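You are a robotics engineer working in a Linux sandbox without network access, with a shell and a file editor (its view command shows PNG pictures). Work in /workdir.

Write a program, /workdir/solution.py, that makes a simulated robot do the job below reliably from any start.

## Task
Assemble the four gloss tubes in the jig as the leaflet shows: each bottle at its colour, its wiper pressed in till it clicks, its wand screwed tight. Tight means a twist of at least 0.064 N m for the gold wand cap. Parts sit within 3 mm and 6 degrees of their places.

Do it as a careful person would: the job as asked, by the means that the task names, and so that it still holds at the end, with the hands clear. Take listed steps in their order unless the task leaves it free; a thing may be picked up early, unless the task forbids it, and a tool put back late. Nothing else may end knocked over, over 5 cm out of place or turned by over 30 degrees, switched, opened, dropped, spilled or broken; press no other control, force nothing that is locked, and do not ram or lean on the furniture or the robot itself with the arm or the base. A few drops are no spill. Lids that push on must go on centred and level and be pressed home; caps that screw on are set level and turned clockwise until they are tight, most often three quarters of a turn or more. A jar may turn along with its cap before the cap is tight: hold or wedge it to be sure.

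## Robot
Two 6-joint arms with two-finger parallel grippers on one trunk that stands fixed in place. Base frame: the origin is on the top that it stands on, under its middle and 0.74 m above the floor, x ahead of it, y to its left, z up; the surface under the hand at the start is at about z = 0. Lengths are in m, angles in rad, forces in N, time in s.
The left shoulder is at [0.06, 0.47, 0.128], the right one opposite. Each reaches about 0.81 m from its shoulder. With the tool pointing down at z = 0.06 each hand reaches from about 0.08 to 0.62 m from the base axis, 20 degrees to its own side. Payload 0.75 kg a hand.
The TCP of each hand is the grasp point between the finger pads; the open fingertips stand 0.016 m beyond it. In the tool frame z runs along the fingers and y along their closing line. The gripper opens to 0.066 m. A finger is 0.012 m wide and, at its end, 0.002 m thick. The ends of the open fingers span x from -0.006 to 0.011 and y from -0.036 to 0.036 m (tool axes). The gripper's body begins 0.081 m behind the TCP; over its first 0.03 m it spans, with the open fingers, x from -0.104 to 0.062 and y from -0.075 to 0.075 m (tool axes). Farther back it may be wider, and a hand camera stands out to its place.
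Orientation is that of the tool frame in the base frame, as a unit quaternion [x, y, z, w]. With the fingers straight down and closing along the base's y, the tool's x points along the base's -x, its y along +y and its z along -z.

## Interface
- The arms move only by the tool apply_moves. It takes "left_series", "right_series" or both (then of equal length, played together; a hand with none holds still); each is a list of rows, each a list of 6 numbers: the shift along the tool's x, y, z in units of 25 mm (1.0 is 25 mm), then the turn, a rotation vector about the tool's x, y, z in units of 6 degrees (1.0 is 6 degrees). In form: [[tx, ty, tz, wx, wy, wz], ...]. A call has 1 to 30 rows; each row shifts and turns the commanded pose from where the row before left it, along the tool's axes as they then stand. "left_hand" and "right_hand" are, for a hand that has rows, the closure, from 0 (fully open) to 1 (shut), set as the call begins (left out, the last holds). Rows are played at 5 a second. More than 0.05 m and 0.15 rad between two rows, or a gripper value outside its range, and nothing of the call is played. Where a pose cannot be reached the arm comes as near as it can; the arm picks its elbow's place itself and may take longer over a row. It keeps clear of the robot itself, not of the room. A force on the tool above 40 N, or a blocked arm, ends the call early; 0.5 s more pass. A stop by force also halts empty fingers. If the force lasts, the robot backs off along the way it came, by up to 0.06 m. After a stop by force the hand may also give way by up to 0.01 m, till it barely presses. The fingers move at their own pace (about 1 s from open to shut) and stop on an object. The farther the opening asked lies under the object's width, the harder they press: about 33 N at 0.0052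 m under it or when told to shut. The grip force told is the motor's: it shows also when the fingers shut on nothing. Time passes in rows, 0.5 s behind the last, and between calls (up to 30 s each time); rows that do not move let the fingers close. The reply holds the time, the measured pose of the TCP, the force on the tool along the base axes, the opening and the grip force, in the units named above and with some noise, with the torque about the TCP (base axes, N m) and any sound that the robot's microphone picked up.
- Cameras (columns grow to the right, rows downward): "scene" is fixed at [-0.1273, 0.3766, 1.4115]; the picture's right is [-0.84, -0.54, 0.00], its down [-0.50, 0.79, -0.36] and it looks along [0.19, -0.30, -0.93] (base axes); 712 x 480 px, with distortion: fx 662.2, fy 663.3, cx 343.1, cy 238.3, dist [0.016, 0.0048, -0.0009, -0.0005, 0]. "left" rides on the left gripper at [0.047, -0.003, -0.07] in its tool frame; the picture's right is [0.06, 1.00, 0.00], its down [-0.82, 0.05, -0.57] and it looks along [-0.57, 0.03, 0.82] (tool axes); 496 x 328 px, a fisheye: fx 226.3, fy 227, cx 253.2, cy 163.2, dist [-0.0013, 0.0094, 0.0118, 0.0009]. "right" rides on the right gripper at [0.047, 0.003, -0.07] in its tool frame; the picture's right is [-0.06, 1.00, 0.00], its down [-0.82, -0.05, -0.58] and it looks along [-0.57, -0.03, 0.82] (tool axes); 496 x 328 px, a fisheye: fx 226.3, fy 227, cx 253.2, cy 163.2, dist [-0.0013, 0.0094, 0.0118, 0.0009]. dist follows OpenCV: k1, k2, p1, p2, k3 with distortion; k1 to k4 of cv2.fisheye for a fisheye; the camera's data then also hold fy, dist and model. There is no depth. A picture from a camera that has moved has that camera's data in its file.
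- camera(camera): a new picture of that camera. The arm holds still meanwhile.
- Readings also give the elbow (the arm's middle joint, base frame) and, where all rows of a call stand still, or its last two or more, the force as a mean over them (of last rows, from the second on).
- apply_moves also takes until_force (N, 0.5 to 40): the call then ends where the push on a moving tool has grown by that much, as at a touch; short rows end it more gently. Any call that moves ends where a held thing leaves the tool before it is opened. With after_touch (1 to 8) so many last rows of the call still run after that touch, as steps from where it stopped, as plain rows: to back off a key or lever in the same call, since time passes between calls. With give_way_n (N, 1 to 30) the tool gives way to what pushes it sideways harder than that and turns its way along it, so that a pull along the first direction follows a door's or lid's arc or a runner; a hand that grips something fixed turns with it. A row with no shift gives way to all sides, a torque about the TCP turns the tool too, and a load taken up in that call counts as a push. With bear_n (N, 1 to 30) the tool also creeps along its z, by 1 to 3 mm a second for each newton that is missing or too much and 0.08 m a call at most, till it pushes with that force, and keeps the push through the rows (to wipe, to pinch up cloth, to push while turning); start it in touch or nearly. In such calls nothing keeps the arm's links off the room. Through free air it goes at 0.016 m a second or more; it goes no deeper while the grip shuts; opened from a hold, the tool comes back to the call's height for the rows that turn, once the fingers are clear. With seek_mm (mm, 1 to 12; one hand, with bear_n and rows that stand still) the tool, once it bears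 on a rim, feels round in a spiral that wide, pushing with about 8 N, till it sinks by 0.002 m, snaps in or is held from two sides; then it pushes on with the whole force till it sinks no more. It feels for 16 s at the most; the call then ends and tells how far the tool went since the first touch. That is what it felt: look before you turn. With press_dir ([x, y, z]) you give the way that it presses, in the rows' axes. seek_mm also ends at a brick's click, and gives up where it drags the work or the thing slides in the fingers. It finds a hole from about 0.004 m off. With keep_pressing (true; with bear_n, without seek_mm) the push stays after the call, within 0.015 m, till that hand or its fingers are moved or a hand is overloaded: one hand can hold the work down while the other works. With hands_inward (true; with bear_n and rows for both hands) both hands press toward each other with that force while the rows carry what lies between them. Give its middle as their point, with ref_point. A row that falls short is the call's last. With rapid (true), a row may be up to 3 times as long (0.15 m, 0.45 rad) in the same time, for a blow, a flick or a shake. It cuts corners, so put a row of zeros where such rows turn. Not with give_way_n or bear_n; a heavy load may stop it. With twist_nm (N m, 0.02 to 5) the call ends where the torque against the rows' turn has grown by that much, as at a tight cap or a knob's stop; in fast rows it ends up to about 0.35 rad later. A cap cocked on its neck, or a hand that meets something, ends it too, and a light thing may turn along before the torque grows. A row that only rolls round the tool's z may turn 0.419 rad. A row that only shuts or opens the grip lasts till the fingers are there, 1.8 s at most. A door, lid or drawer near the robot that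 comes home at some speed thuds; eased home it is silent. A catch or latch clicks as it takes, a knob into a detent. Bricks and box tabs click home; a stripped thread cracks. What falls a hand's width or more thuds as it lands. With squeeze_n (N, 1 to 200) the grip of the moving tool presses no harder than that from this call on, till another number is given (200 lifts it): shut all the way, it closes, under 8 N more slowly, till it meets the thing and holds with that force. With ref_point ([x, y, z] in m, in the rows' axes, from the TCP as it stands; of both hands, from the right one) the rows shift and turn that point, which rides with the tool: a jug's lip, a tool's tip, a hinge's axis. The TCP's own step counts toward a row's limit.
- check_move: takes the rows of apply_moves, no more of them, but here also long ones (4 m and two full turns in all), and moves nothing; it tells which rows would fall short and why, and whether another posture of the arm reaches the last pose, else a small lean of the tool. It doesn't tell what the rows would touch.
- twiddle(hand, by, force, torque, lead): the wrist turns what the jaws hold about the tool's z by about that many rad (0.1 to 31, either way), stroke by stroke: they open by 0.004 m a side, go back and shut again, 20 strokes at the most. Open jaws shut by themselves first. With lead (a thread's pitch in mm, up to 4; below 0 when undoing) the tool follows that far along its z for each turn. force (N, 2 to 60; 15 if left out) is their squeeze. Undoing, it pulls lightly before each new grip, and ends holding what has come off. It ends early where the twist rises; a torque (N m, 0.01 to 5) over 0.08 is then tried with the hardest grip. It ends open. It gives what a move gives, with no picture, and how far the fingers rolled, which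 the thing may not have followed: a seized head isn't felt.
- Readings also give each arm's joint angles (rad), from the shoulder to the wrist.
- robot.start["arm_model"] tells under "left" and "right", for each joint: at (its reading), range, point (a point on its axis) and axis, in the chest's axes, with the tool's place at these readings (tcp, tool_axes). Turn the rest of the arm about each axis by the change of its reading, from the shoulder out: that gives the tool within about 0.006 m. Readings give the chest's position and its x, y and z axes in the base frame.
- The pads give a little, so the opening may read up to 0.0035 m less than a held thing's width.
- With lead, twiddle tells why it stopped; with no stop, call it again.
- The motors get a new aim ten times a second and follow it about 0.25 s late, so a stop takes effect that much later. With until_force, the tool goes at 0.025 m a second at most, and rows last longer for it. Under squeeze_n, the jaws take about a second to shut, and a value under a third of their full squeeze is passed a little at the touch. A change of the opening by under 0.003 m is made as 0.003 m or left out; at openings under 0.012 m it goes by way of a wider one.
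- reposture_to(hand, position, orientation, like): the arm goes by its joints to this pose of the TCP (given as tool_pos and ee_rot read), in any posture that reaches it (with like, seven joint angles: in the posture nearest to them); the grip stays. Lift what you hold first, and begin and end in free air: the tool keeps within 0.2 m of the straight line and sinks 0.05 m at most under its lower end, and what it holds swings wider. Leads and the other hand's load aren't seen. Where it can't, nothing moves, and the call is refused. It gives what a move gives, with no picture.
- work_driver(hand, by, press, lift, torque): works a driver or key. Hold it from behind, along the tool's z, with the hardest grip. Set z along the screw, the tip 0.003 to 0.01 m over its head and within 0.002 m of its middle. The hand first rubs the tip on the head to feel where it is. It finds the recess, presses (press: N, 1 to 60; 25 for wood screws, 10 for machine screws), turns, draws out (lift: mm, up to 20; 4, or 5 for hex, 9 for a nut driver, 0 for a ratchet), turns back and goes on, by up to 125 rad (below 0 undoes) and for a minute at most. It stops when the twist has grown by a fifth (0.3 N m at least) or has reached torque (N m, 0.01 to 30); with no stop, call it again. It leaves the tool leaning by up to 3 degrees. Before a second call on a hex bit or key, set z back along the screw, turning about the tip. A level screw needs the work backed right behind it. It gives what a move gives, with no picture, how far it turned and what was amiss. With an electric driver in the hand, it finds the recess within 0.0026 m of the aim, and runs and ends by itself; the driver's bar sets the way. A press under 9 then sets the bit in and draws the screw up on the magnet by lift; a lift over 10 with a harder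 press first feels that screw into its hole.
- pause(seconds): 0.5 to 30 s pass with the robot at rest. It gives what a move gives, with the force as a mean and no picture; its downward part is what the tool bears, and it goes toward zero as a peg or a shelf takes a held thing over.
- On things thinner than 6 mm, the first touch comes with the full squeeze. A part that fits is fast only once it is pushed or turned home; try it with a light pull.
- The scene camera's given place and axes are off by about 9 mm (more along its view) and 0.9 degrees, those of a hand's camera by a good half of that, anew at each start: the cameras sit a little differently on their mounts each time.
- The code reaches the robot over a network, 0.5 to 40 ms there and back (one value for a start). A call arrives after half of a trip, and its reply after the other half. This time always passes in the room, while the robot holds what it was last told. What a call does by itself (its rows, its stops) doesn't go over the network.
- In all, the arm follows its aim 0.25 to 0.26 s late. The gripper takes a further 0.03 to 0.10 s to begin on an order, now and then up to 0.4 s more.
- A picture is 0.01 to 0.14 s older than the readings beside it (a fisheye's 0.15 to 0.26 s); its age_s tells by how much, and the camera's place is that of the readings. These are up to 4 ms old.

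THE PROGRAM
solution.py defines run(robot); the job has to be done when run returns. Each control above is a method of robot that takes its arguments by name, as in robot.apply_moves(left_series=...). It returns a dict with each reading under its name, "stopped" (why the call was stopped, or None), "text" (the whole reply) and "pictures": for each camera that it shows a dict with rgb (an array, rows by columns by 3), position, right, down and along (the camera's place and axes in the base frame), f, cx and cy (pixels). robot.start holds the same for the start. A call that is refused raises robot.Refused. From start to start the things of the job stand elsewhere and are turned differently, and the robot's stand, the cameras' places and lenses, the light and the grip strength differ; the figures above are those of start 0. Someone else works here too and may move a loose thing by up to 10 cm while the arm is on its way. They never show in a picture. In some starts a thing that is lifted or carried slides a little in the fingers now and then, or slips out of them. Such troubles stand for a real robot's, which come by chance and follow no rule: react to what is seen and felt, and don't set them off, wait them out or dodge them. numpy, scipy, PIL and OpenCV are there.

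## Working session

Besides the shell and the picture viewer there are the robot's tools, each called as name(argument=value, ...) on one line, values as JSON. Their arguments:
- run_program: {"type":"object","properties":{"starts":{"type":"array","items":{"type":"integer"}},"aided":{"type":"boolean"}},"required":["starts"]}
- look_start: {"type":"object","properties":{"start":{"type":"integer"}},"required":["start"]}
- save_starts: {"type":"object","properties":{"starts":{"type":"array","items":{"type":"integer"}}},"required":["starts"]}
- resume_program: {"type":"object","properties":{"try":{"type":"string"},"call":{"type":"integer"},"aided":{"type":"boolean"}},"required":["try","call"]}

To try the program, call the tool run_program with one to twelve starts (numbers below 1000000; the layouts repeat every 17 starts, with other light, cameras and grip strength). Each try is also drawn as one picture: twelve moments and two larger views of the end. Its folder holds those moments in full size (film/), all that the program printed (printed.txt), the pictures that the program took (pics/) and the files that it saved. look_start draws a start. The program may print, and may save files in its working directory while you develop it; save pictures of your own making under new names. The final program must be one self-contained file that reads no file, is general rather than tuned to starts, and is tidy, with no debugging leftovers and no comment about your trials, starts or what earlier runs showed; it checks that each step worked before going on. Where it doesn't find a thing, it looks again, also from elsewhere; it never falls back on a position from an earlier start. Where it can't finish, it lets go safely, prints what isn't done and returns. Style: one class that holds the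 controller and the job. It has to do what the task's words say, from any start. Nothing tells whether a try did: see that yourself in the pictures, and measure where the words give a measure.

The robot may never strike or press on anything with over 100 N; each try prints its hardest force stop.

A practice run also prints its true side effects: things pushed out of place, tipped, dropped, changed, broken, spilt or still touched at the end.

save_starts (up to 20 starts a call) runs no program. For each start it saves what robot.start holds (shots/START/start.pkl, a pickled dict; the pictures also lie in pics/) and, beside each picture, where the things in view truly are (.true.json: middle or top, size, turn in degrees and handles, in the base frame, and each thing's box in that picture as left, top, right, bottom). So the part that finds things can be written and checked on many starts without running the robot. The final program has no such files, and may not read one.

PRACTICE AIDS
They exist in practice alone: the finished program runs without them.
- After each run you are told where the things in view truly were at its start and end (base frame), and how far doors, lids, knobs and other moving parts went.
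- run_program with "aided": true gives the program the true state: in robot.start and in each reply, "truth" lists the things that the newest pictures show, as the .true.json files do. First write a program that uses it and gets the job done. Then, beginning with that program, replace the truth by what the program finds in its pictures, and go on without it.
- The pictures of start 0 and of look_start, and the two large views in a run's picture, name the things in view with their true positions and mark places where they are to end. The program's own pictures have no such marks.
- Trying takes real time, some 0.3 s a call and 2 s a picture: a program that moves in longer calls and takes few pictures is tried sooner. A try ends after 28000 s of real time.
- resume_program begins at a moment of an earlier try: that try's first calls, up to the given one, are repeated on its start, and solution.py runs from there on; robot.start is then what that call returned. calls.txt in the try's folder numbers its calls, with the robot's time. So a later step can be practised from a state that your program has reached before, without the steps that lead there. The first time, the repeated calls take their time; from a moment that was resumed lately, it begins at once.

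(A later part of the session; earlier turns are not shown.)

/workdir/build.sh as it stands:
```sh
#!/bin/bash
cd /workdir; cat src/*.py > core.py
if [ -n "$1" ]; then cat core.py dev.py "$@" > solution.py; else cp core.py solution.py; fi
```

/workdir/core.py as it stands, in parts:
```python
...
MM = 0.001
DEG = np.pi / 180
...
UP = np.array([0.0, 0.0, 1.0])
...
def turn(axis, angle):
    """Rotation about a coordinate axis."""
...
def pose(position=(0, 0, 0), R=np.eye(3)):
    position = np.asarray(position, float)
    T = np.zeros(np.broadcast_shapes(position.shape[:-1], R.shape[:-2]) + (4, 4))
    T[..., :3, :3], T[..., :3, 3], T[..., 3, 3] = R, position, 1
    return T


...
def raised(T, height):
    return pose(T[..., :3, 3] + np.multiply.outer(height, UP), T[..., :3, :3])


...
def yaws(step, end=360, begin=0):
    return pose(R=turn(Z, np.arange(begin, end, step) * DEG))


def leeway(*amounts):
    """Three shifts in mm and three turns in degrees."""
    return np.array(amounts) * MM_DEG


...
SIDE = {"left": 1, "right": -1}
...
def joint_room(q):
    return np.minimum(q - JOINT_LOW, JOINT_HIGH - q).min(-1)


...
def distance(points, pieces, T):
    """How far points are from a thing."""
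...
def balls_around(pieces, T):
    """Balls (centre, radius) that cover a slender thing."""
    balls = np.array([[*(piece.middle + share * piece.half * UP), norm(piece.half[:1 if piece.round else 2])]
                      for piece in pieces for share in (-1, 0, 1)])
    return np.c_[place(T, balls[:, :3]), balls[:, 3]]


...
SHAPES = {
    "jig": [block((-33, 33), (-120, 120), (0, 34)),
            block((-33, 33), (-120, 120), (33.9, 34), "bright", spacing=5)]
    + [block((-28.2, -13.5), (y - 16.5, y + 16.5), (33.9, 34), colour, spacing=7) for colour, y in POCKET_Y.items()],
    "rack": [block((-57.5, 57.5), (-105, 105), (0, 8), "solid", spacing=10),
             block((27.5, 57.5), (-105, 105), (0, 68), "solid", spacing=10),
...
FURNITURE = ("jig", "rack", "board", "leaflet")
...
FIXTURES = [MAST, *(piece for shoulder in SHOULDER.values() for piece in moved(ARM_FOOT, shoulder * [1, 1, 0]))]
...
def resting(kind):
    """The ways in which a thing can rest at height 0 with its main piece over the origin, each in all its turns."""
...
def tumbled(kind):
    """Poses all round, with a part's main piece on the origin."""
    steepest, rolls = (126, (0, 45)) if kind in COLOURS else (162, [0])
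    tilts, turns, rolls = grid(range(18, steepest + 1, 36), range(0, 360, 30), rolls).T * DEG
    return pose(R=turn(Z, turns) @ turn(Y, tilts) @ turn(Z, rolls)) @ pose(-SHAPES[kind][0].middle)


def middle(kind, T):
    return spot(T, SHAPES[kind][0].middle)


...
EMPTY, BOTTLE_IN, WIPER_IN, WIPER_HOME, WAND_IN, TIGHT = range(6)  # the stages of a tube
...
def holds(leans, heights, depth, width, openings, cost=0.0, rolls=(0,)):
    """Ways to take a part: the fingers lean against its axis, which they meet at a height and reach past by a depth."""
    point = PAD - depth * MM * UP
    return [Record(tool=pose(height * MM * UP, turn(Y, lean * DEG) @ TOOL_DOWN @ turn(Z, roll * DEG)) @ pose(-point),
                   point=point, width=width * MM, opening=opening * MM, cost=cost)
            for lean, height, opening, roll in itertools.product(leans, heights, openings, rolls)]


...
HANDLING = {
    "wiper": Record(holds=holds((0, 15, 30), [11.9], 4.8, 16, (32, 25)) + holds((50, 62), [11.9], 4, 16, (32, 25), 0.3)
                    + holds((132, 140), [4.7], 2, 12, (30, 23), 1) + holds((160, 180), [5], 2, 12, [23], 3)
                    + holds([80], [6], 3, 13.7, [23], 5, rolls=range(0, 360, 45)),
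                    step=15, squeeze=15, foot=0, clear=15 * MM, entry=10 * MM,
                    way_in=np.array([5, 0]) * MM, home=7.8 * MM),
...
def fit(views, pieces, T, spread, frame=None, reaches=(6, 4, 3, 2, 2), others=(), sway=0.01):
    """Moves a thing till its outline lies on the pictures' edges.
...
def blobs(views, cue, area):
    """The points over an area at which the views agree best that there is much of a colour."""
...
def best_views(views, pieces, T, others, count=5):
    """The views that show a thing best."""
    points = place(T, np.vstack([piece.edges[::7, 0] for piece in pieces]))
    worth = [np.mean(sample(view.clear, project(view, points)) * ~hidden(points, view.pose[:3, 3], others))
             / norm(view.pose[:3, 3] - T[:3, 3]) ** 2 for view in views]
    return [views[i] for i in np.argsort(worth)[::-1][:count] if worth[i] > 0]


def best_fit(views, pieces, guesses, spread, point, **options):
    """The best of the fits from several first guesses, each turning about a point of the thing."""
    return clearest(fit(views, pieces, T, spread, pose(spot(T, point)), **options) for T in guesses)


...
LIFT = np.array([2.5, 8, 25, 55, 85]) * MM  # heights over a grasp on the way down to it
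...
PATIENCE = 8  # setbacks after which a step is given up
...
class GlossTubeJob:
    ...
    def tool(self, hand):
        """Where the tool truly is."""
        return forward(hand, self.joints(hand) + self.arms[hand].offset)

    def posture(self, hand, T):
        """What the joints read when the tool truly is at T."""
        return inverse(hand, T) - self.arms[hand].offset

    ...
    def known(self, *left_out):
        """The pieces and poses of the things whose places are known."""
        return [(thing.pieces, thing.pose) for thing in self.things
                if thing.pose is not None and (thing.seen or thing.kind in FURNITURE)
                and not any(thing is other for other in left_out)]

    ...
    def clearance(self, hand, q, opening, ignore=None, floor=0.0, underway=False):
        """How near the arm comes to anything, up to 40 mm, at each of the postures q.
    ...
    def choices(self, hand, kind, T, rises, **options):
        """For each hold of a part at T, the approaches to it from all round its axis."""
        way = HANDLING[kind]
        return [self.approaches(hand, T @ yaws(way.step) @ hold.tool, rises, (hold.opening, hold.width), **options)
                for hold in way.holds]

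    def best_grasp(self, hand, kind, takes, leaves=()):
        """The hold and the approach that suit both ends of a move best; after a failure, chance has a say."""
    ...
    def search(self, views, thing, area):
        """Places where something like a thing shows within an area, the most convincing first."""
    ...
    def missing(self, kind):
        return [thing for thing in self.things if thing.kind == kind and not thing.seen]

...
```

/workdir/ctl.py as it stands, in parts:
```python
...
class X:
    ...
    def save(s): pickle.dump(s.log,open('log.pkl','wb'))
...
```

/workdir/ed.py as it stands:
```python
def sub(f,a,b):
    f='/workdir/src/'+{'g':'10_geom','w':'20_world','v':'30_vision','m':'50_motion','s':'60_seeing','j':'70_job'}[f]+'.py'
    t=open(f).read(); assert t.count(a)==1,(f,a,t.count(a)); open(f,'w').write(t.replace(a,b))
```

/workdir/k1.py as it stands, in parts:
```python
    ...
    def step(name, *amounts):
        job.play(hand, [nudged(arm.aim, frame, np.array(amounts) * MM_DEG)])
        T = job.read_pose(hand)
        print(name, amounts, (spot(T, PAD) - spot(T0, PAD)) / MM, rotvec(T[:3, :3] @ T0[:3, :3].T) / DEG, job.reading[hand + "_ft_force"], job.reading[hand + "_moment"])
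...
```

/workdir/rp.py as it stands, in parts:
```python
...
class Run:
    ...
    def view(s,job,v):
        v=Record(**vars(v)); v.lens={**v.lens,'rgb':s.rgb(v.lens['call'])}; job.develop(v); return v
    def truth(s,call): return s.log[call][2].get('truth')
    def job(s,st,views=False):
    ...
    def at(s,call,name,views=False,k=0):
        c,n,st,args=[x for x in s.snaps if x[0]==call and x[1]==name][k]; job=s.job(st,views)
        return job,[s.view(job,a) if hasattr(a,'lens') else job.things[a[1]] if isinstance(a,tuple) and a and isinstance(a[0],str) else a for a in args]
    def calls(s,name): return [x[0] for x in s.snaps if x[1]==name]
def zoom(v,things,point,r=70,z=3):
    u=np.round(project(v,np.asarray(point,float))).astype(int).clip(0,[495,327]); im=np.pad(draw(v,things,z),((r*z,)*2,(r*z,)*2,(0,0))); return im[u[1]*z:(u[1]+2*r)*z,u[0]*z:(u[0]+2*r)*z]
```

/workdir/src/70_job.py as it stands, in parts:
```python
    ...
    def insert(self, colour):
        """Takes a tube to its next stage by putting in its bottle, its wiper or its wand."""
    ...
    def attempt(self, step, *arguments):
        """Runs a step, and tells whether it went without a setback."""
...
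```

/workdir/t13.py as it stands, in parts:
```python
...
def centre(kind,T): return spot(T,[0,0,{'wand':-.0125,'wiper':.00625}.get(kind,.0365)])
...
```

```bash
cd /workdir && ./build.sh; grep -nE "DROP|FAULTS|!! advance|take_stock" runs/031_start116/dev.txt | cut -c1-200 | head -30; echo; grep -nE "DROP|FAULTS|!! advance|take_stock" runs/031_start120/dev.txt | cut -c1-200 | head -24; echo;  grep -nE "DROP|FAULTS|!! advance|take_stock|take wiper|see_again wiper|# " runs/031_start118/dev.txt | cut -c1-220 | head -70
```

```text
1:   0    0    0  FAULTS {'wand': (2, 0.4440930820015293)}
4:  94  148  140    take_stock missing [] hints [] sh 0.95/274 last 0.53/596 n368
309: 505  772  347        DROP wand [ 350.4 -186.9  171.9]
314: 507  774  348    !! advance the right arm was stopped on its way shares 
317: 519  791  352    take_stock missing ['wand'] hints [] sh 0.58/164 last 0.18/275 n7
362: 629  984  478        take_stock missing ['wand'] hints [('wand', array([234.5,   6.6,  45. ]))] sh 0.58/63 last 0.51/157 n136
363: 642 1027  495      take_stock missing ['wand'] hints [('wand', array([ 302.4, -141.5,   11. ]))] sh 0.47/196 last 0.17/110 n130
365: 642 1027  495    !! advance no wand is in sight shares 
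370: 691 1098  530        take_stock missing ['wand'] hints [] sh 0.83/84 last 0.83/84 n195
372: 691 1098  530    !! advance no wand is in sight shares 
377: 741 1186  549        take_stock missing ['wand'] hints [] sh 0.48/549 last 0.19/423 n15
379: 741 1186  549    !! advance no wand is in sight shares 
384: 791 1258  578        take_stock missing ['wand'] hints [] sh 0.47/532 last 0.35/143 n141
386: 791 1258  578    !! advance no wand is in sight shares 
391: 841 1343  597        take_stock missing ['wand'] hints [] sh 0.51/498 last 0.10/674 n15
393: 841 1343  597    !! advance no wand is in sight shares 
398: 891 1413  620        take_stock missing ['wand'] hints [] sh 0.56/352 last 0.28/719 n79
400: 891 1413  620    !! advance no wand is in sight shares 
405: 941 1490  649        take_stock missing ['wand'] hints [] sh 0.53/159 last 0.53/159 n138
407: 941 1490  649    !! advance no wand is in sight shares 
412: 991 1574  677        take_stock missing ['wand'] hints [] sh 0.60/65 last 0.30/508 n138
414: 991 1574  677    !! advance no wand is in sight shares 

1:   0    0    0  FAULTS {'bottle': (2, 0.2551941571234452), 'wiper': (1, 0.7457915432518707), 'wand': (1, 0.06212643795853656), 'jig': (0, 0.632034759711742)}
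4:  94  144  144    take_stock missing [] hints [] sh 0.89/300 last 0.15/548 n407
18: 111  194  150    !! advance the jig is not where it was shares 
21: 125  214  153    take_stock missing [] hints [] sh 0.98/595 last 0.98/595 n1
73: 197  303  175    DROP red [178.9 308.7 156.6]
76: 199  305  175    !! advance the left arm was stopped on its way shares 
79: 211  316  178    take_stock missing [] hints [] sh 0.69/223 last 0.06/401 n13
84: 211  316  186    !! advance no red bottle can be taken where it lies shares 
89: 260  384  198        take_stock missing [] hints [] sh 0.78/441 last 0.13/482 n7
93: 260  384  205    !! advance no red bottle can be taken where it lies shares 
123: 342  495  227        take_stock missing [] hints [] sh 0.72/404 last 0.08/340 n7
127: 342  495  234    !! advance no red bottle can be taken where it lies shares 
132: 392  568  245        take_stock missing [] hints [] sh 0.79/452 last 0.08/502 n4
136: 392  568  252    !! advance no red bottle can be taken where it lies shares 
141: 442  638  263        take_stock missing [] hints [] sh 0.79/415 last 0.79/415 n1
145: 442  638  269    !! advance no red bottle can be taken where it lies shares 
150: 492  707  281        take_stock missing [] hints [] sh 0.76/449 last 0.15/530 n7
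154: 492  707  287    !! advance no red bottle can be taken where it lies shares 
159: 542  778  299        take_stock missing [] hints [] sh 0.78/410 last 0.10/577 n4
163: 542  778  306    !! advance no red bottle can be taken where it lies shares 
204: 606  870  329    DROP wiper [216.8 -65.1 274.3]
207: 608  873  329    !! advance the right arm was stopped on its way shares 
210: 621  893  344    take_stock missing ['red'] hints [] sh 0.92/121 last 0.15/78 n221
330: 784 1149  422    DROP wand [ 378.5 -302.8  140.6]

1:   0    0    0  FAULTS {'bottle': (1, 0.41168610027771324), 'wiper': (3, 0.44327590541526884), 'wand': (3, 0.44752746974777013), 'shallow': (0, 0.5949193513236053)}
4:  94  145  137    take_stock missing [] hints [] sh 0.91/493 last 0.53/550 n358
40: 141  230  150    DROP orange [118.3 151.8 149.4]
42: 143  233  150    !! advance the left arm was stopped on its way shares 
45: 155  246  152    take_stock missing [] hints [] sh 0.85/29 last 0.20/65 n4
130: 284  400  192      take wiper@[ 265. -145.   14.] right a0 h12 o25 lean0 side0 c0.5
131: 288  417  193        see_again wiper True err [ 5.2 -0.3  0.3] tilt 0/0 sh 0.92/57 last 0.92/57 n9
134: 292  422  194        see_again wiper True err [ 5.4 -0.2  0.1] tilt 0/0 sh 0.81/50 last 0.72/50 n9
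150: 314  445  200    !! advance the wiper doesn't show straight in the purple tube shares 
156: 317  452  209      take wiper@[280. -16.  82.] right a30 h12 o32 lean3 side3 c1.7
157: 320  463  209        see_again wiper True err [ 4.  -1.9 -2.3] tilt 29/39 sh 0.76/50 last 0.18/50 n9
159: 323  467  211        see_again wiper True err [ 4.  -1.9 -1.3] tilt 29/39 sh 0.72/48 last 0.72/48 n9
169: 352  508  228      take_stock missing [] hints [] sh 0.90/232 last 0.29/209 n213
171: 352  508  236      take wiper@[180. -41.   6.] right a0 h12 o32 lean0 side0 c0.4
172: 355  530  237        see_again wiper True err [ 3.9 -1.6  0.3] tilt 0/0 sh 0.92/55 last 0.92/55 n9
175: 361  538  239        see_again wiper True err [ 4.4 -1.7 -0.4] tilt 0/0 sh 0.78/61 last 0.69/61 n9
196: 397  572  253      take wiper@[ 188. -216.    6.] right a15 h12 o32 lean15 side0 c0.9
197: 400  584  254        see_again wiper True err [ 5.7 -0.9  0.3] tilt 0/0 sh 0.91/48 last 0.24/50 n9
199: 404  589  255        see_again wiper True err [ 6.1 -0.9 -0.2] tilt 0/0 sh 0.60/48 last 0.60/48 n9
219: 438  623  267      take wiper@[ 173. -275.    6.] right a30 h12 o32 lean30 side0 c1.3
220: 441  634  267        see_again wiper True err [ 6.1 -1.   0.2] tilt 0/0 sh 0.91/48 last 0.20/48 n9
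221: 441  634  267        see_again wiper True err [ 6.4 -2.   0.2] tilt 0/0 sh 0.88/59 last 0.88/59 n1
223: 444  638  269        see_again wiper True err [ 6.6 -1.1 -0.2] tilt 0/0 sh 0.66/48 last 0.64/48 n9
243: 475  670  280      take wiper@[ 129. -291.    6.] right a30 h12 o32 lean30 side-0 c2.1
244: 478  681  281        see_again wiper True err [ 6.4 -2.3  0.2] tilt 0/0 sh 0.91/48 last 0.91/48 n9
246: 481  685  282        see_again wiper True err [ 6.8 -2.1 -0.2] tilt 0/0 sh 0.60/48 last 0.60/48 n9
251: 489  696  282    DROP wiper [ 243.1 -138.4  150.5]
252: 490  697  282    # None ['heard: thud']
254: 491  699  282    !! advance the right arm was stopped on its way shares 
257: 503  712  296    take_stock missing [] hints [] sh 0.67/10 last 0.16/70 n223
259: 503  712  300      take wiper@[ 407. -134.    7.] right a62 h12 o25 lean23 side15 c5.6
260: 506  732  304        see_again wiper False err [163.5  -5.4  -7. ] tilt 80/80 sh 0.03/78 last 0.00/71 n108
263: 506  732  304    !! advance the wiper is not where it was shares 
266: 519  755  318    take_stock missing ['wiper'] hints [('wiper', array([ 330.6, -275.5,   74.9])), ('wiper', array([299.4, -39.7,  40.9])), ('wiper', array([ 353.7, -116. ,   14.9]))] sh 0.46/36 last 0.19/205 n201
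269: 569  826  353        take_stock missing ['wiper'] hints [('wiper', array([243.9, -42.6,  40.9])), ('wiper', array([243.9, 186.8,  40.9])), ('wiper', array([237.6, 372.3,  22.9]))] sh 0.49/210 last 0.25/374 n286
270: 581  871  366      take_stock missing [] hints [] sh 0.58/14 last 0.13/125 n218
271: 581  871  427      take wiper@[ 390. -115.    7.] right a62 h12 o25 lean23 side15 c6.5
272: 584  905  430        see_again wiper False err [147.1  13.7  -7. ] tilt 80/80 sh 0.00/71 last 0.00/71 n108
275: 584  905  430    !! advance the wiper is not where it was shares 
278: 597  924  441    take_stock missing [] hints [] sh 0.51/32 last 0.19/192 n180
280: 597  924  504      take wiper@[251.  -3.  41.] right a80 h6 o23 lean0 side0 c7.1
281: 600  957  509        see_again wiper False err [-24.2  10.9 -39. ] tilt 80/0 sh 0.32/77 last 0.21/48 n108
284: 600  957  509    !! advance the wiper is not where it was shares 
287: 612  974  520    take_stock missing [] hints [] sh 0.71/12 last 0.17/71 n208
289: 612  974  591      take wiper@[ 368. -101.    7.] right a80 h6 o23 lean15 side-0 c8.9
290: 615 1009  596        see_again wiper False err [124.9  28.3  -7. ] tilt 80/80 sh 0.12/74 last 0.00/72 n108
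293: 615 1009  596    !! advance the wiper is not where it was shares 
296: 628 1027  608    take_stock missing ['wiper'] hints [('wiper', array([ 247.9, -122.1,   14.8])), ('wiper', array([249.1, -40.9,  40.9]))] sh 0.53/269 last 0.14/159 n184
299: 678 1096  643        take_stock missing ['wiper'] hints [('wiper', array([295.7,  26.5,  40.9])), ('wiper', array([244.9, -42.7,  40.9])), ('wiper', array([234.7, 268.2,  22.9]))] sh 0.51/182 last 0.22/293 n307
300: 691 1143  655      take_stock missing [] hints [] sh 0.56/45 last 0.19/192 n202
301: 691 1143  720      take wiper@[296. 178.  41.] left a80 h6 o23 lean15 side10 c8.7
302: 694 1179  724        see_again wiper True err [ 12.3  67.  -38.8] tilt 80/0 sh 0.35/57 last 0.16/69 n108
305: 699 1190  729        see_again wiper True err [ 10.5  66.5 -37.5] tilt 80/0 sh 0.51/55 last 0.14/57 n108
306: 703 1201  730        # stopped in row 1 (left hand): the force on the tool passed its limit at 40 N (the readings are from after the stop); the commanded pose is now the measured one ['stopped in row 1 (left hand): 
308: 706 1203  730        # stopped in row 2 (left hand): the force on the tool passed its limit at 52 N (the readings are from after the stop); the commanded pose is now the measured one ['stopped in row 2 (left hand): 
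312: 706 1203  730    !! advance the fingers met something beside the wiper shares 
316: 707 1204  771      take wiper@[285. 168.  42.] left a62 h12 o25 lean23 side-15 c24.4
317: 710 1237  775        see_again wiper True err [  9.5  66.5 -37.5] tilt 80/0 sh 0.46/9 last 0.20/62 n108
320: 710 1237  777    !! advance there is no room to take the wiper shares 
327: 710 1237  826    !! advance no wiper can be taken where it lies shares 
339: 726 1286  831      # None ['heard: snap']
351: 742 1304  836      # None ['heard: snap']
362: 755 1319  841      # None ['heard: snap']
```

View /workdir/runs/031_start116/film.png

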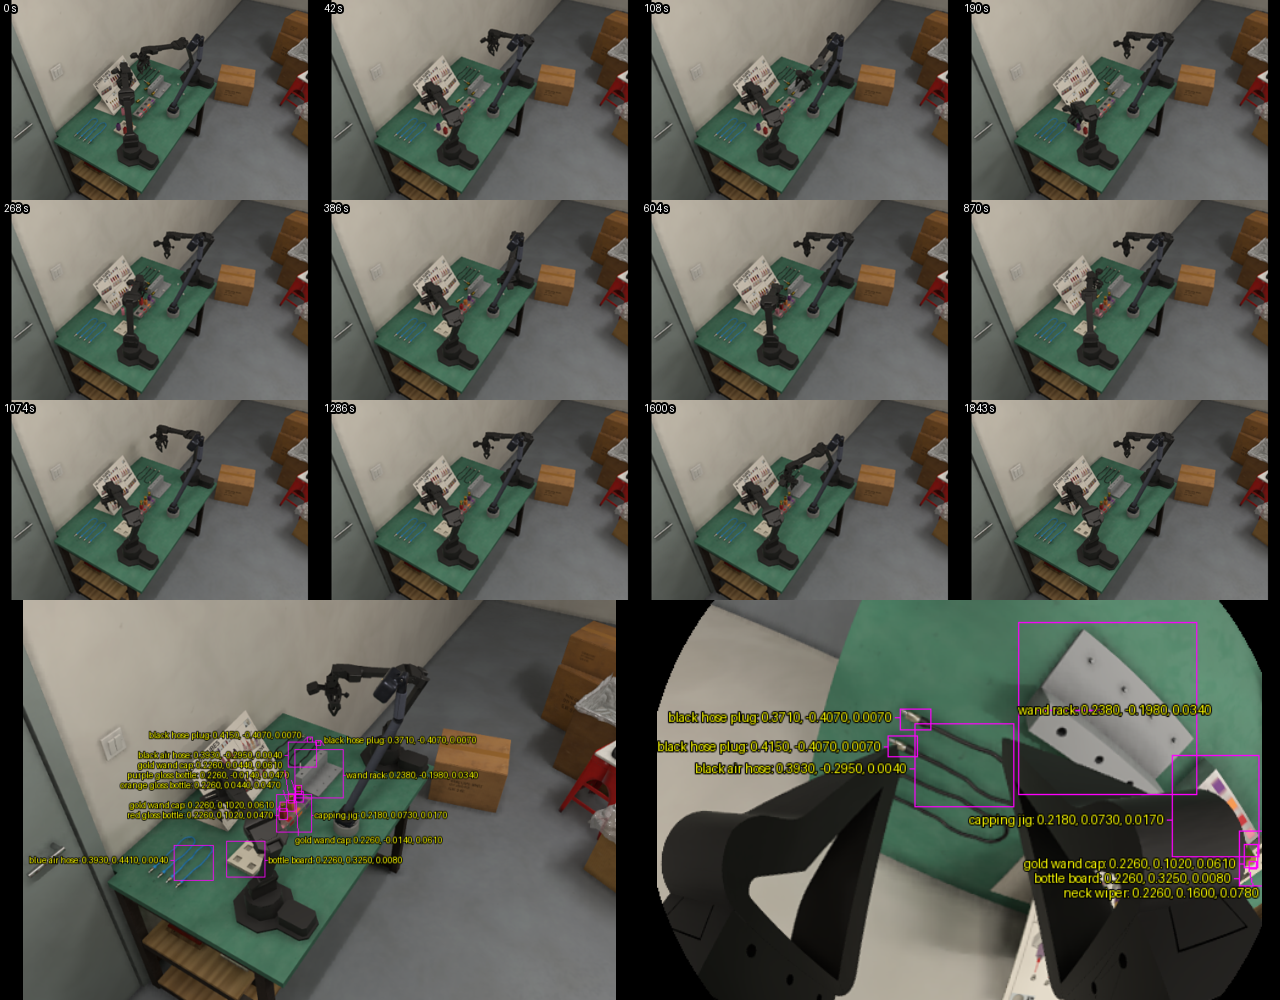

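```bash
cd /workdir && cat > c18.py <<'E'
from rp import *
R=Run('031_start116'); seen={}
for c,e in enumerate(R.log):
    if c>500 and e[2].get('truth') and e[0]=='camera':
        for t in e[2]['truth']:
            if 'wand cap' in t['name']: seen.setdefault((tuple(t['centre']),t['tilt'],t['yaw']),[]).append(c)
for k,v in seen.items(): print(k,len(v),v[:6])
print()
R=Run('031_start120')
c=[x for x in R.calls('advance') if x>=260][0]; job,a=R.at(c,'advance',views=False)
for t in job.things:
    if t.pose is not None: print(t.kind,t.seen,middle(t.kind,t.pose)*1e3,t.pose[:3,2], t.pose[:3,0])
print([ (t['name'],t['centre'],t['tilt'],t['yaw']) for e in R.log[200:212] for t in (e[2].get('truth') or []) if 'red' in t['name']][:1])
E
OMP_NUM_THREADS=1 python3 c18.py
```

```text
((0.226, 0.044, 0.067), 0, -46.0) 150 [510, 513, 516, 519, 522, 525]
((0.309, -0.158, 0.044), 180, 153.0) 154 [510, 513, 516, 519, 522, 525]
((0.226, -0.014, 0.067), 0, 44.0) 147 [510, 513, 516, 519, 522, 525]
((0.249, -0.134, 0.018), 88, -90.0) 6 [510, 513, 516, 519, 522, 525]
((0.343, -0.037, 0.095), 89, -2.0) 1 [534]
((0.344, -0.04, 0.011), 90, -1.0) 2 [543, 547]
((0.226, 0.1, 0.176), 1, -141.0) 1 [561]
((0.228, 0.1, 0.174), 1, -142.0) 1 [564]
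((0.226, 0.102, 0.139), 0, -142.0) 1 [567]
((0.226, 0.102, 0.067), 0, -142.0) 141 [580, 583, 586, 589, 592, 595]
((0.226, -0.014, 0.061), 0, 43.0) 7 [1071, 1075, 1079, 1145, 1148, 1152]
((0.226, 0.044, 0.061), 0, -47.0) 4 [1145, 1148, 1152, 1225]
((0.226, 0.102, 0.061), 0, -143.0) 1 [1225]

jig True [268.11  75.65  17.7 ] [ 0. -0.  1.] [ 1.    0.01 -0.  ]
rack True [ 289.17 -195.27    4.  ] [0. 0. 1.] [1. 0. 0.]
board True [284.53 320.6    7.97] [-0. -0.  1.] [0.08 1.   0.  ]
leaflet True [518.81  77.38 132.5 ] [0. 0. 1.] [1.   0.01 0.  ]
pink True [314.92 285.07  37.  ] [0. 0. 1.] [ 1.   -0.05  0.  ]
wiper True [188.34 -86.8    5.65] [0. 0. 1.] [ 1. -0.  0.]
wand True [357.74  -4.73  11.  ] [0.23 0.97 0.  ] [ 0.  0. -1.]
wiper True [ 213.07 -331.25    5.65] [0. 0. 1.] [1. 0. 0.]
wand True [ 383.85 -251.1    11.  ] [-0.92  0.39  0.  ] [-0.  0. -1.]
wiper True [ 158.59 -191.31    5.65] [0. 0. 1.] [ 1. -0.  0.]
wand True [ 390.66 -300.48   11.  ] [ 0.59 -0.8   0.  ] [ 0. -0. -1.]
wiper True [ 199.78 -235.38    5.65] [0. 0. 1.] [1. 0. 0.]
wand True [ 393.64 -171.13   11.  ] [ 0.61 -0.79  0.  ] [ 0. -0. -1.]
red False [175.08 255.72  12.  ] [ 0.64 -0.77  0.  ] [ 0. -0. -1.]
[('red gloss bottle', [0.182, 0.25, 0.012], 90, -141.0)]
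```

```bash
cd /workdir && cat > c19.py <<'E'
from rp import *
R=Run('031_start120')
print([x[:2] for x in R.snaps if 200<x[0]<265])
c=211; job,a=R.at(c,'take_stock',views=True)
views=[R.view(job,v) for v in []]
st=[x for x in R.snaps if x[0]==211]
print([(x[1],[ (t['kind'],t['seen'],None if t['pose'] is None else np.round(middle(t['kind'],t['pose'])*1e3),t['pose'][:3,2],t['pose'][:3,0]) for t in x[2]['things'] if t['kind']=='red']) for x in st])
job,a=R.at(211,'advance',views=True)
part=[t for t in job.things if t.kind=='red'][0]; part.seen=True
print(part.pose)
hand='left'; way=HANDLING['red']
for hold in way.holds:
    tools=part.pose@yaws(90)@hold.tool
    q=job.posture(hand,raised(tools[:,None],LIFT)); lean=np.degrees(np.arccos(-tools[:,2,2]))
    for i in range(4):
        if lean[i]<75:
            g=job.clearance(hand,q[i],(hold.opening,hold.width),part)
            print(round(np.degrees(np.arccos(-hold.tool[2,2]))),hold.opening,i,'lean %.0f'%lean[i],'room',joint_room(q[i]),q[i][0],'gaps',g*1e3)
E
OMP_NUM_THREADS=1 python3 c19.py | cut -c1-260
```

```text
[(211, 'take_stock'), (211, 'advance'), (260, 'take_stock'), (260, 'advance'), (264, 'see_again')]
[('take_stock', [('red', False, array([227., 212., 133.]), array([-0.03,  0.01,  1.  ]), array([ 0.95, -0.32,  0.04]))]), ('advance', [('red', False, array([176., 257.,  12.]), array([ 0.62, -0.78,  0.  ]), array([ 0., -0., -1.]))])]
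[[ 0.    0.78  0.62  0.16]
 [-0.    0.62 -0.78  0.28]
 [-1.    0.    0.    0.01]
 [ 0.    0.    0.    1.  ]]
28 0.044 2 lean 62 room [-0.1  -0.1  -0.1  -0.09 -0.08] [ 1.02  0.68  1.66  0.05  1.85 -3.07] gaps [-35.57 -36.93 -19.93  10.07  13.39]
28 0.034 2 lean 62 room [-0.1  -0.1  -0.1  -0.09 -0.08] [ 1.02  0.68  1.66  0.05  1.85 -3.07] gaps [-35.57 -36.93 -19.93  10.07  13.39]
45 0.044 2 lean 45 room [-0.1  -0.09 -0.09 -0.08 -0.08] [ 1.03  0.47  1.85  0.04  1.58 -3.07] gaps [-13.58  -8.08   8.92  38.31  39.54]
45 0.034 2 lean 45 room [-0.1  -0.09 -0.09 -0.08 -0.08] [ 1.03  0.47  1.85  0.04  1.58 -3.07] gaps [-13.58  -8.08   8.92  38.31  39.54]
60 0.044 2 lean 30 room [-0.08 -0.08 -0.08 -0.07 -0.07] [ 1.04  0.29  2.02  0.02  1.33 -3.05] gaps [ 5.99 11.49 20.34 40.   40.  ]
60 0.034 2 lean 30 room [-0.08 -0.08 -0.08 -0.07 -0.07] [ 1.04  0.29  2.02  0.02  1.33 -3.05] gaps [ 5.99 11.49 24.48 40.   40.  ]
80 0.044 2 lean 10 room [-0.04 -0.04 -0.04 -0.04 -0.04] [ 1.07  0.06  2.26 -0.01  0.98 -3.01] gaps [ 6.76 12.26 21.03 40.   40.  ]
80 0.034 2 lean 10 room [-0.04 -0.04 -0.04 -0.04 -0.04] [ 1.07  0.06  2.26 -0.01  0.98 -3.01] gaps [ 6.76 12.26 25.05 40.   40.  ]
80 0.036000000000000004 2 lean 10 room [-0.03 -0.03 -0.03 -0.02 -0.02] [ 1.09 -0.02  2.37 -0.    0.95 -3.  ] gaps [ 6.76 12.26 29.26 38.2  40.  ]
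115 0.036000000000000004 2 lean 25 room [-0.05 -0.02  0.08  0.16  0.24] [ 1.23 -0.36  2.79 -0.45  0.3  -2.47] gaps [-18.53 -18.53 -18.53 -18.53 -18.53]
```

```bash
cd /workdir && cat > c20.py <<'E'
from rp import *
R=Run('031_start118')
for c in (503,):
    job,a=R.at(c,'take_stock',views=False)
    calls=[k for k in R.files if 491<=k<=503]
    print(calls,[(t['name'],t['centre'],t['tilt'],t['yaw']) for t in R.truth(calls[-1]) if 'wiper' in t['name']])
    st=[x for x in R.snaps if x[0]==503 and x[1]=='take_stock'][0][2]
    views=[R.view(job,v) for v in st['views'][-4:]]
    p=np.array([.249,-.13,.014])
    Image.fromarray(np.hstack([zoom(v,[],p,60,3) for v in views])).save('viz/c20.png')
    thing=job.missing('wiper')[0]; centre=job.hints[0][1] if job.hints else middle('wiper',thing.pose)
    for f in job.search(views,thing,centre[:2]+np.array([[-.15],[.15]]))[:12]: print(middle('wiper',f.pose)*1e3,f.pose[:3,2],'%.2f'%f.worth)
    print('clutter',len(job.clutter))
E
OMP_NUM_THREADS=1 python3 c20.py | cut -c1-260
```

```text
[494, 497, 500, 503] [('neck wiper', [0.276, -0.014, 0.08], 0, -69.0), ('neck wiper', [0.243, -0.129, 0.014], 80, -8.0), ('neck wiper', [0.276, 0.044, 0.08], 0, -179.0), ('neck wiper', [0.275, 0.102, 0.08], 0, 41.0)]
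[ 406.89 -133.98    6.88] [-0.6  -0.78  0.17] 0.25
[ 407.49 -171.6     6.88] [-0.37  0.91  0.17] 0.22
[296.92  47.59  40.88] [-0.01  0.98  0.17] 0.10
[353.48  44.32   6.88] [-0.01 -0.98  0.17] 0.08
[ 195.31 -108.24    6.88] [-0.33 -0.93  0.17] 0.07
[ 218.79 -110.44    6.88] [-0.09 -0.98  0.17] 0.07
[ 249.34 -123.34   13.65] [0. 0. 1.] 0.06
[ 194.94 -113.29    6.88] [-0.84 -0.51  0.17] 0.05
[ 241.73 -121.7    14.85] [ 0. -0. -1.] 0.05
[ 257.53 -125.78   13.65] [0. 0. 1.] 0.05
[296.05 -40.92  40.88] [ 0.98 -0.02  0.17] 0.05
[295.86  -8.69  40.85] [ 0. -0. -1.] 0.04
clutter 5769
```

View /workdir/viz/c20.png

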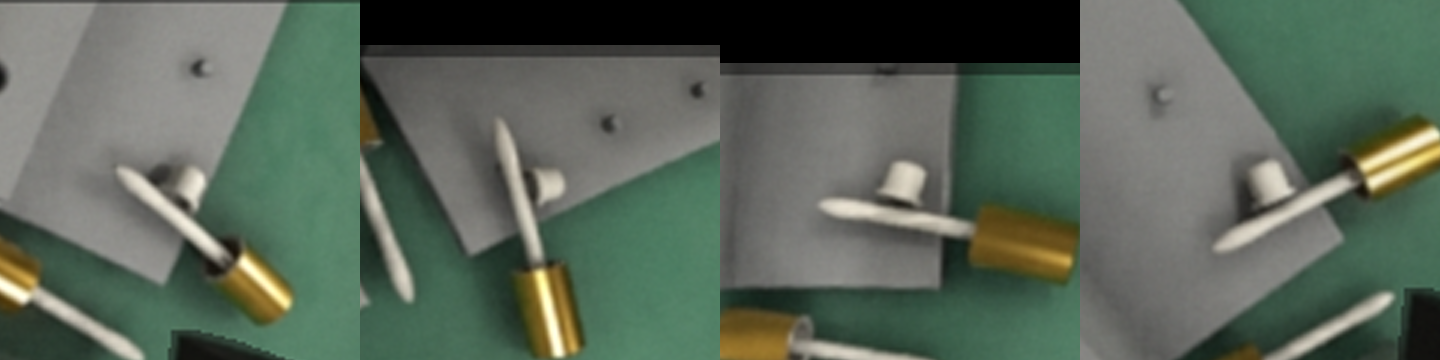

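```bash
cd /workdir && for r in $(ls runs | cut -c1-3 | sort -u); do n=$(ls -d runs/${r}_* | wc -l); f=$(grep -l "FAULTS" runs/${r}_*/dev.txt 2>/dev/null | wc -l); d=$(ls runs/${r}_*/dev.txt 2>/dev/null | wc -l); echo -n "$r:n$n,dev$d,faults$f  "; done; echo; for f in runs/*/dev.txt; do grep -q FAULTS $f || grep -H -E "^ *[0-9]+ +[0-9]+ +[0-9]+ +# " $f | grep -vE "heard: (snap|click)'\]" | cut -c1-210; done | grep -E "runs/0(1[1-9]|2|3)" | head -40
```

```text
002:n1,dev0,faults0  003:n2,dev0,faults0  004:n1,dev0,faults0  005:n3,dev0,faults0  006:n2,dev0,faults0  007:n1,dev0,faults0  008:n1,dev0,faults0  009:n1,dev0,faults0  010:n9,dev1,faults0  011:n8,dev0,faults0  012:n3,dev3,faults0  013:n12,dev12,faults0  014:n10,dev10,faults0  015:n10,dev10,faults10  016:n10,dev10,faults0  017:n10,dev10,faults10  018:n10,dev10,faults0  019:n10,dev0,faults0  020:n10,dev10,faults0  021:n1,dev0,faults0  022:n1,dev0,faults0  023:n10,dev10,faults0  024:n10,dev0,faults0  025:n1,dev0,faults0  026:n1,dev0,faults0  027:n1,dev0,faults0  028:n1,dev0,faults0  029:n1,dev0,faults0  030:n10,dev10,faults0  031:n8,dev8,faults8  
runs/012_start0/dev.txt: 734  937  171      # stopped in row 6 (right hand): the torque grew by the amount asked; the commanded pose is now the measured one ['stopped in row 6 (right hand): the torque grew by t
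runs/012_start0/dev.txt: 735  938  171      # stopped in row 1 (right hand): the torque grew by the amount asked; the commanded pose is now the measured one ['stopped in row 1 (right hand): the torque grew by t
runs/012_start0/dev.txt: 779  995  176      # stopped in row 6 (right hand): the torque grew by the amount asked; the commanded pose is now the measured one ['stopped in row 6 (right hand): the torque grew by t
runs/012_start0/dev.txt: 780  996  176      # stopped in row 1 (right hand): the torque grew by the amount asked; the commanded pose is now the measured one ['stopped in row 1 (right hand): the torque grew by t
runs/012_start0/dev.txt: 827 1058  181      # stopped in row 6 (left hand): the torque grew by the amount asked; the commanded pose is now the measured one ['stopped in row 6 (left hand): the torque grew by the
runs/012_start0/dev.txt: 894 1131  187      # stopped in row 6 (left hand): the torque grew by the amount asked; the commanded pose is now the measured one ['stopped in row 6 (left hand): the torque grew by the
runs/012_start3/dev.txt: 634  790  151      # stopped in row 6 (right hand): the torque grew by the amount asked; the commanded pose is now the measured one ['stopped in row 6 (right hand): the torque grew by t
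runs/012_start3/dev.txt: 635  791  151      # stopped in row 1 (right hand): the torque grew by the amount asked; the commanded pose is now the measured one ['stopped in row 1 (right hand): the torque grew by t
runs/012_start3/dev.txt: 636  792  151      # stopped in row 1 (right hand): the torque grew by the amount asked; the commanded pose is now the measured one ['stopped in row 1 (right hand): the torque grew by t
runs/012_start3/dev.txt: 637  793  151      # stopped in row 1 (right hand): the torque grew by the amount asked; the commanded pose is now the measured one ['stopped in row 1 (right hand): the torque grew by t
runs/012_start3/dev.txt: 638  794  151      # stopped in row 1 (right hand): the torque grew by the amount asked; the commanded pose is now the measured one ['stopped in row 1 (right hand): the torque grew by t
runs/012_start3/dev.txt: 639  794  151      # stopped in row 1 (right hand): the torque grew by the amount asked; the commanded pose is now the measured one ['stopped in row 1 (right hand): the torque grew by t
runs/012_start3/dev.txt: 640  796  151      # stopped in row 1 (right hand): the torque grew by the amount asked; the commanded pose is now the measured one ['stopped in row 1 (right hand): the torque grew by t
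runs/012_start3/dev.txt: 641  796  151      # stopped in row 1 (right hand): the torque grew by the amount asked; the commanded pose is now the measured one ['stopped in row 1 (right hand): the torque grew by t
runs/012_start3/dev.txt: 642  798  151      # stopped in row 1 (right hand): the torque grew by the amount asked; the commanded pose is now the measured one ['stopped in row 1 (right hand): the torque grew by t
runs/012_start3/dev.txt: 643  798  151      # stopped in row 1 (right hand): the torque grew by the amount asked; the commanded pose is now the measured one ['stopped in row 1 (right hand): the torque grew by t
runs/012_start3/dev.txt: 644  799  151      # stopped in row 1 (right hand): the torque grew by the amount asked; the commanded pose is now the measured one ['stopped in row 1 (right hand): the torque grew by t
runs/012_start3/dev.txt: 645  800  151      # stopped in row 1 (right hand): the torque grew by the amount asked; the commanded pose is now the measured one ['stopped in row 1 (right hand): the torque grew by t
runs/012_start3/dev.txt: 646  801  151      # stopped in row 1 (right hand): the torque grew by the amount asked; the commanded pose is now the measured one ['stopped in row 1 (right hand): the torque grew by t
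runs/012_start3/dev.txt: 647  802  151      # stopped in row 1 (right hand): the torque grew by the amount asked; the commanded pose is now the measured one ['stopped in row 1 (right hand): the torque grew by t
runs/012_start3/dev.txt: 648  803  151      # stopped in row 1 (right hand): the torque grew by the amount asked; the commanded pose is now the measured one ['stopped in row 1 (right hand): the torque grew by t
runs/012_start3/dev.txt: 649  804  151      # stopped in row 1 (right hand): the torque grew by the amount asked; the commanded pose is now the measured one ['stopped in row 1 (right hand): the torque grew by t
runs/012_start3/dev.txt: 650  805  151      # stopped in row 1 (right hand): the torque grew by the amount asked; the commanded pose is now the measured one ['stopped in row 1 (right hand): the torque grew by t
runs/012_start3/dev.txt: 651  806  151      # stopped in row 1 (right hand): the torque grew by the amount asked; the commanded pose is now the measured one ['stopped in row 1 (right hand): the torque grew by t
runs/012_start3/dev.txt: 652  807  151      # stopped in row 1 (right hand): the torque grew by the amount asked; the commanded pose is now the measured one ['stopped in row 1 (right hand): the torque grew by t
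runs/012_start3/dev.txt: 653  808  151      # stopped in row 1 (right hand): the torque grew by the amount asked; the commanded pose is now the measured one ['stopped in row 1 (right hand): the torque grew by t
runs/012_start3/dev.txt: 654  809  151      # stopped in row 1 (right hand): the torque grew by the amount asked; the commanded pose is now the measured one ['stopped in row 1 (right hand): the torque grew by t
runs/012_start3/dev.txt: 655  810  151      # stopped in row 1 (right hand): the torque grew by the amount asked; the commanded pose is now the measured one ['stopped in row 1 (right hand): the torque grew by t
runs/012_start3/dev.txt: 656  811  151      # stopped in row 1 (right hand): the torque grew by the amount asked; the commanded pose is now the measured one ['stopped in row 1 (right hand): the torque grew by t
runs/012_start3/dev.txt: 657  812  151      # stopped in row 1 (right hand): the torque grew by the amount asked; the commanded pose is now the measured one ['stopped in row 1 (right hand): the torque grew by t
runs/012_start3/dev.txt: 658  813  151      # stopped in row 1 (right hand): the torque grew by the amount asked; the commanded pose is now the measured one ['stopped in row 1 (right hand): the torque grew by t
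runs/012_start3/dev.txt: 659  814  151      # stopped in row 1 (right hand): the torque grew by the amount asked; the commanded pose is now the measured one ['stopped in row 1 (right hand): the torque grew by t
runs/012_start3/dev.txt: 660  815  151      # stopped in row 1 (right hand): the torque grew by the amount asked; the commanded pose is now the measured one ['stopped in row 1 (right hand): the torque grew by t
runs/012_start3/dev.txt: 661  816  151      # stopped in row 1 (right hand): the torque grew by the amount asked; the commanded pose is now the measured one ['stopped in row 1 (right hand): the torque grew by t
runs/012_start3/dev.txt: 662  817  151      # stopped in row 1 (right hand): the torque grew by the amount asked; the commanded pose is now the measured one ['stopped in row 1 (right hand): the torque grew by t
runs/012_start3/dev.txt: 663  818  151      # stopped in row 1 (right hand): the torque grew by the amount asked; the commanded pose is now the measured one ['stopped in row 1 (right hand): the torque grew by t
runs/012_start3/dev.txt: 664  819  151      # stopped in row 1 (right hand): the torque grew by the amount asked; the commanded pose is now the measured one ['stopped in row 1 (right hand): the torque grew by t
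runs/012_start3/dev.txt: 665  820  151      # stopped in row 1 (right hand): the torque grew by the amount asked; the commanded pose is now the measured one ['stopped in row 1 (right hand): the torque grew by t
runs/012_start3/dev.txt: 672  826  151      # stopped in row 1 (right hand): the held thing left the tool; the commanded pose is now the measured one ['stopped in row 1 (right hand): the held thing left the too
runs/012_start3/dev.txt: 692  846  151      # stopped in row 2 (right hand): the torque grew by the amount asked; the commanded pose is now the measured one ['stopped in row 2 (right hand): the torque grew by t
```

```bash
cd /workdir && cat > c21.py <<'E'
import sys
from rp import *
R=Run('031_start120'); job,a=R.at(211,'advance',views=True); job.tries=0
job.things=[t for t in job.things if t.kind in FURNITURE]
rng=np.random.default_rng(0)
ST={'bottle lying':('red',resting('red')[1][0]),'wand lying':('wand',resting('wand')[0][0]),'wand upside down':('wand',pose(31*MM*UP,turn(Y,np.pi))),'wiper lying':('wiper',resting('wiper')[1][0]),'wiper upside down':('wiper',resting('wiper')[2][0])}
for name,(kind,S) in ST.items():
    bad=[];n=0
    while n<100:
        p=np.r_[rng.uniform(.08,.42),rng.uniform(-.42,.42),0]; yaw=rng.uniform(0,360); T=pose(p,turn(Z,yaw*DEG))@S
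        B=balls_around(SHAPES[kind],T)
        if min((distance(B[:,:3],*k)-B[:,3]).min() for k in job.known()+[(FIXTURES,np.eye(4))])<25*MM: continue
        n+=1
        c=min(job.best_grasp(h,kind,job.choices(h,kind,T,LIFT)).cost for h in SIDE)
        if np.isinf(c): bad.append((round(p[0],2),round(p[1],2),round(yaw)))
    print(name,len(bad),[tuple(map(float,b)) for b in bad[:14]],flush=True)
E
time OMP_NUM_THREADS=1 python3 c21.py | cut -c1-400
```

```text
bottle lying 2 [(0.11, 0.28, 283.0), (0.1, -0.0, 268.0)]
wand lying 0 []
wand upside down 0 []
wiper lying 0 []
wiper upside down 0 []
real	6m2.806s
user	5m49.443s
sys	0m0.405s
```

```bash
cd /workdir && for r in 013 014 016 018 020 023 030; do grep -H -E "thud|held thing left" runs/${r}_*/dev.txt | cut -c1-150; done; grep -l -E "thud|held thing left" runs/019_*/calls.txt runs/024_*/calls.txt; head -3 runs/024_start95/calls.txt | cut -c1-200
```

```text
runs/014_start4/dev.txt: 663 1000  320        # stopped in row 1 (right hand): the held thing left the tool; the commanded pose is now the measured on
runs/014_start4/dev.txt: 664 1001  320        # stopped in row 4 (right hand): the held thing left the tool; the commanded pose is now the measured on
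runs/014_start8/dev.txt: 497  618  163        # stopped in row 5 (right hand): the held thing left the tool; the commanded pose is now the measured on
1 1.8 s apply_moves
2 4.2 s apply_moves
3 6.0 s apply_moves
```

```bash
cd /workdir && cat > c22.py <<'E'
from rp import *
R=Run('031_start116')
for c in (519,642,691):
    job,a=R.at(c,'take_stock',views=True)
    st=[x for x in R.snaps if x[0]==c and x[1]=='take_stock'][0][2]
    views=job.views[-4:] if c!=691 else job.views
    p=np.array([.309,-.158,.0155]); thing=job.missing('wand')[0]; area=p[:2]+np.array([[-.15],[.15]])
    if c==519: Image.fromarray(np.hstack([zoom(v,[],p,60,3) for v in views])).save('viz/c20.png')
    print(c,[(round(float(a),2),b*1e3) for a,b in blobs(views,'gold',area)][:5])
    others=job.known(); spread=leeway(6,6,8,15,15,15)
    for amount,centre in blobs(views,'gold',area):
        if norm(centre-p)>.03: continue
        print(' dist',min(distance(centre,*o) for o in others))
        best=best_views(views,thing.pieces,pose(centre-thing.pieces[0].middle),others)
        fits=[fit(best[:3],thing.pieces,T,spread,pose(centre),(8,5,3),others,1) for T in pose(centre)@tumbled('wand')]
        rough=max(fits,key=lambda f:f.shown*(f.share-1/3)); f=fit(best,thing.pieces,rough.pose,spread,pose(centre),(5,3,2,2),others,1)
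        print('  ',amount,f.share,f.shown,middle('wand',f.pose)*1e3,f.pose[:3,2])
    best=best_views(views,thing.pieces,pose(p),others)
    f=best_fit(best,thing.pieces,[pose([.309+dx,-.158+dy,.031],turn(Y,np.pi)) for dx in(0,.004) for dy in(-.003,.003)],leeway(4,4,2,5,5,10),thing.pieces[0].middle,reaches=(4,3,2),others=others,sway=1); print('  true',f.share,f.shown,middle('wand',f.pose)*1e3)
E
OMP_NUM_THREADS=1 python3 c22.py | cut -c1-300
```

```text
519 [(0.96, array([224., -13.,  95.], dtype=float32)), (0.56, array([244., -98.,  10.], dtype=float32)), (0.28, array([454., -53.,  30.], dtype=float32)), (0.26, array([449., -98.,  60.], dtype=float32)), (0.25, array([ 454., -128.,   60.], dtype=float32))]
  true 0.64058936 287 [ 307.91 -157.51   15.14]
642 [(0.85, array([224., -13.,  95.], dtype=float32)), (0.37, array([ 454., -103.,   55.], dtype=float32)), (0.34, array([454., -78.,  50.], dtype=float32)), (0.32, array([454., -43.,  50.], dtype=float32)), (0.3, array([ 454., -133.,   60.], dtype=float32))]
  true 0.7338127 347 [ 307.17 -159.94   15.67]
691 [(0.85, array([224., -13.,  95.], dtype=float32)), (0.34, array([454., -78.,  30.], dtype=float32)), (0.33, array([ 454., -118.,   50.], dtype=float32))]
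  true 0.6484443 378 [ 309.22 -159.14   14.82]
```

View /workdir/viz/c20.png

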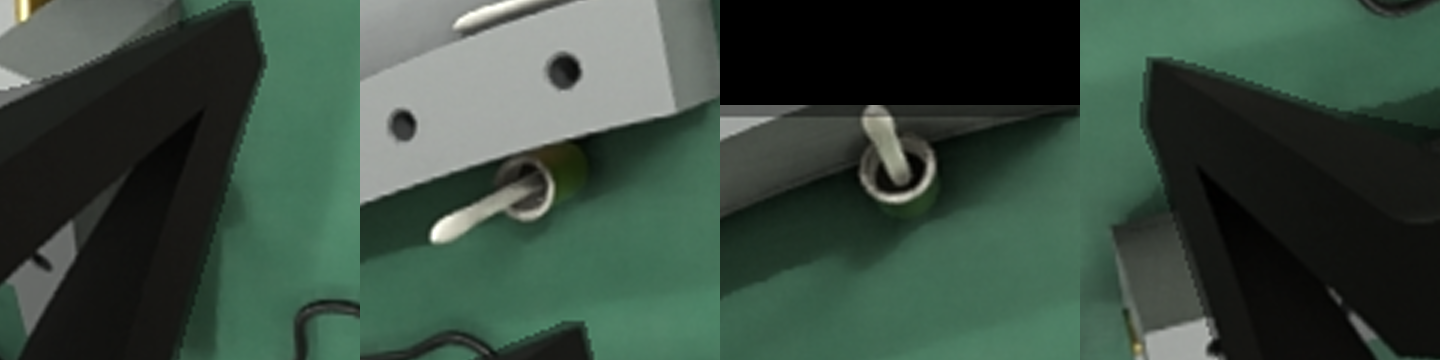

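```bash
cd /workdir && cat > e35.py <<'E'
from ed import sub
sub('w','''        + holds((45, 60, 80), [51], 7, 24, (44, 34), 0.4) + holds((80, 115), [20], 7, 24, [36], 3),
''','''        + holds((45, 60, 80), [51], 7, 24, (44, 34), 0.4) + holds((80, 115), [20], 7, 24, [36], 3)
        + holds((80, 100), [35], 7, 24, [36], 5, rolls=[180]),
''')
sub('j','''    def run(self):
        """Takes all the tubes through one stage after the other, as the leaflet does."""
        ready, failures = False, collections.Counter()
        while not ready and self.tries < 3:
            ready = self.attempt(self.prepare)
            self.tries += 1
        while ready:
            pending = [(colour, stage) for colour, stage in self.stages.items()
                       if stage < TIGHT and failures[colour, stage] < PATIENCE]
            if not pending:
                break
            colour, stage = min(pending, key=lambda step: (step[1], failures[step] // 3))
            self.tries = failures[colour, stage]
            self.attempt(self.advance, colour)
            failures[colour, stage] += self.stages[colour] <= stage
        self.attempt(self.empty_hands)
''','''    def assemble(self):
        """Takes all the tubes through one stage after the other, as the leaflet does."""
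        failures = collections.Counter()
        while pending := [(colour, stage) for colour, stage in self.stages.items()
                          if stage < TIGHT and failures[colour, stage] < PATIENCE]:
            colour, stage = min(pending, key=lambda step: (step[1], failures[step] // 3))
            self.tries = failures[colour, stage]
            self.attempt(self.advance, colour)
            failures[colour, stage] += self.stages[colour] <= stage

    def run(self):
        ready = False
        while not ready and self.tries < 3:
            ready = self.attempt(self.prepare)
            self.tries += 1
        if ready:
            self.assemble()
            self.assemble()  # a part that was hidden or hemmed in may be free now that the others are gone
        self.attempt(self.empty_hands)
''')
E
python3 e35.py && ./build.sh && cat > c23.py <<'E'
from rp import *
R=Run('031_start120'); job,a=R.at(211,'advance',views=True)
part=[t for t in job.things if t.kind=='red'][0]; part.seen=True; job.tries=0
job.take=lambda part,g:print('take',g.hand,g.cost,np.degrees(np.arccos(-g.tool[2,2])),g.hold.tool[:3,:3])
job.put_down=lambda h,p=None:print('put_down',h,p and p[0])
job.insert('red')
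E
OMP_NUM_THREADS=1 python3 c23.py; ./build.sh j1.py; python3 -c "import solution"
```

```text
take left 6.254547367104504 10.000000000000012 [[ 0.17  0.   -0.98]
 [ 0.   -1.    0.  ]
 [-0.98 -0.   -0.17]]
put_down left [[ 0.    0.    1.    0.12]
 [ 0.    1.    0.    0.16]
 [-1.    0.    0.    0.01]
 [ 0.    0.    0.    1.  ]]
```

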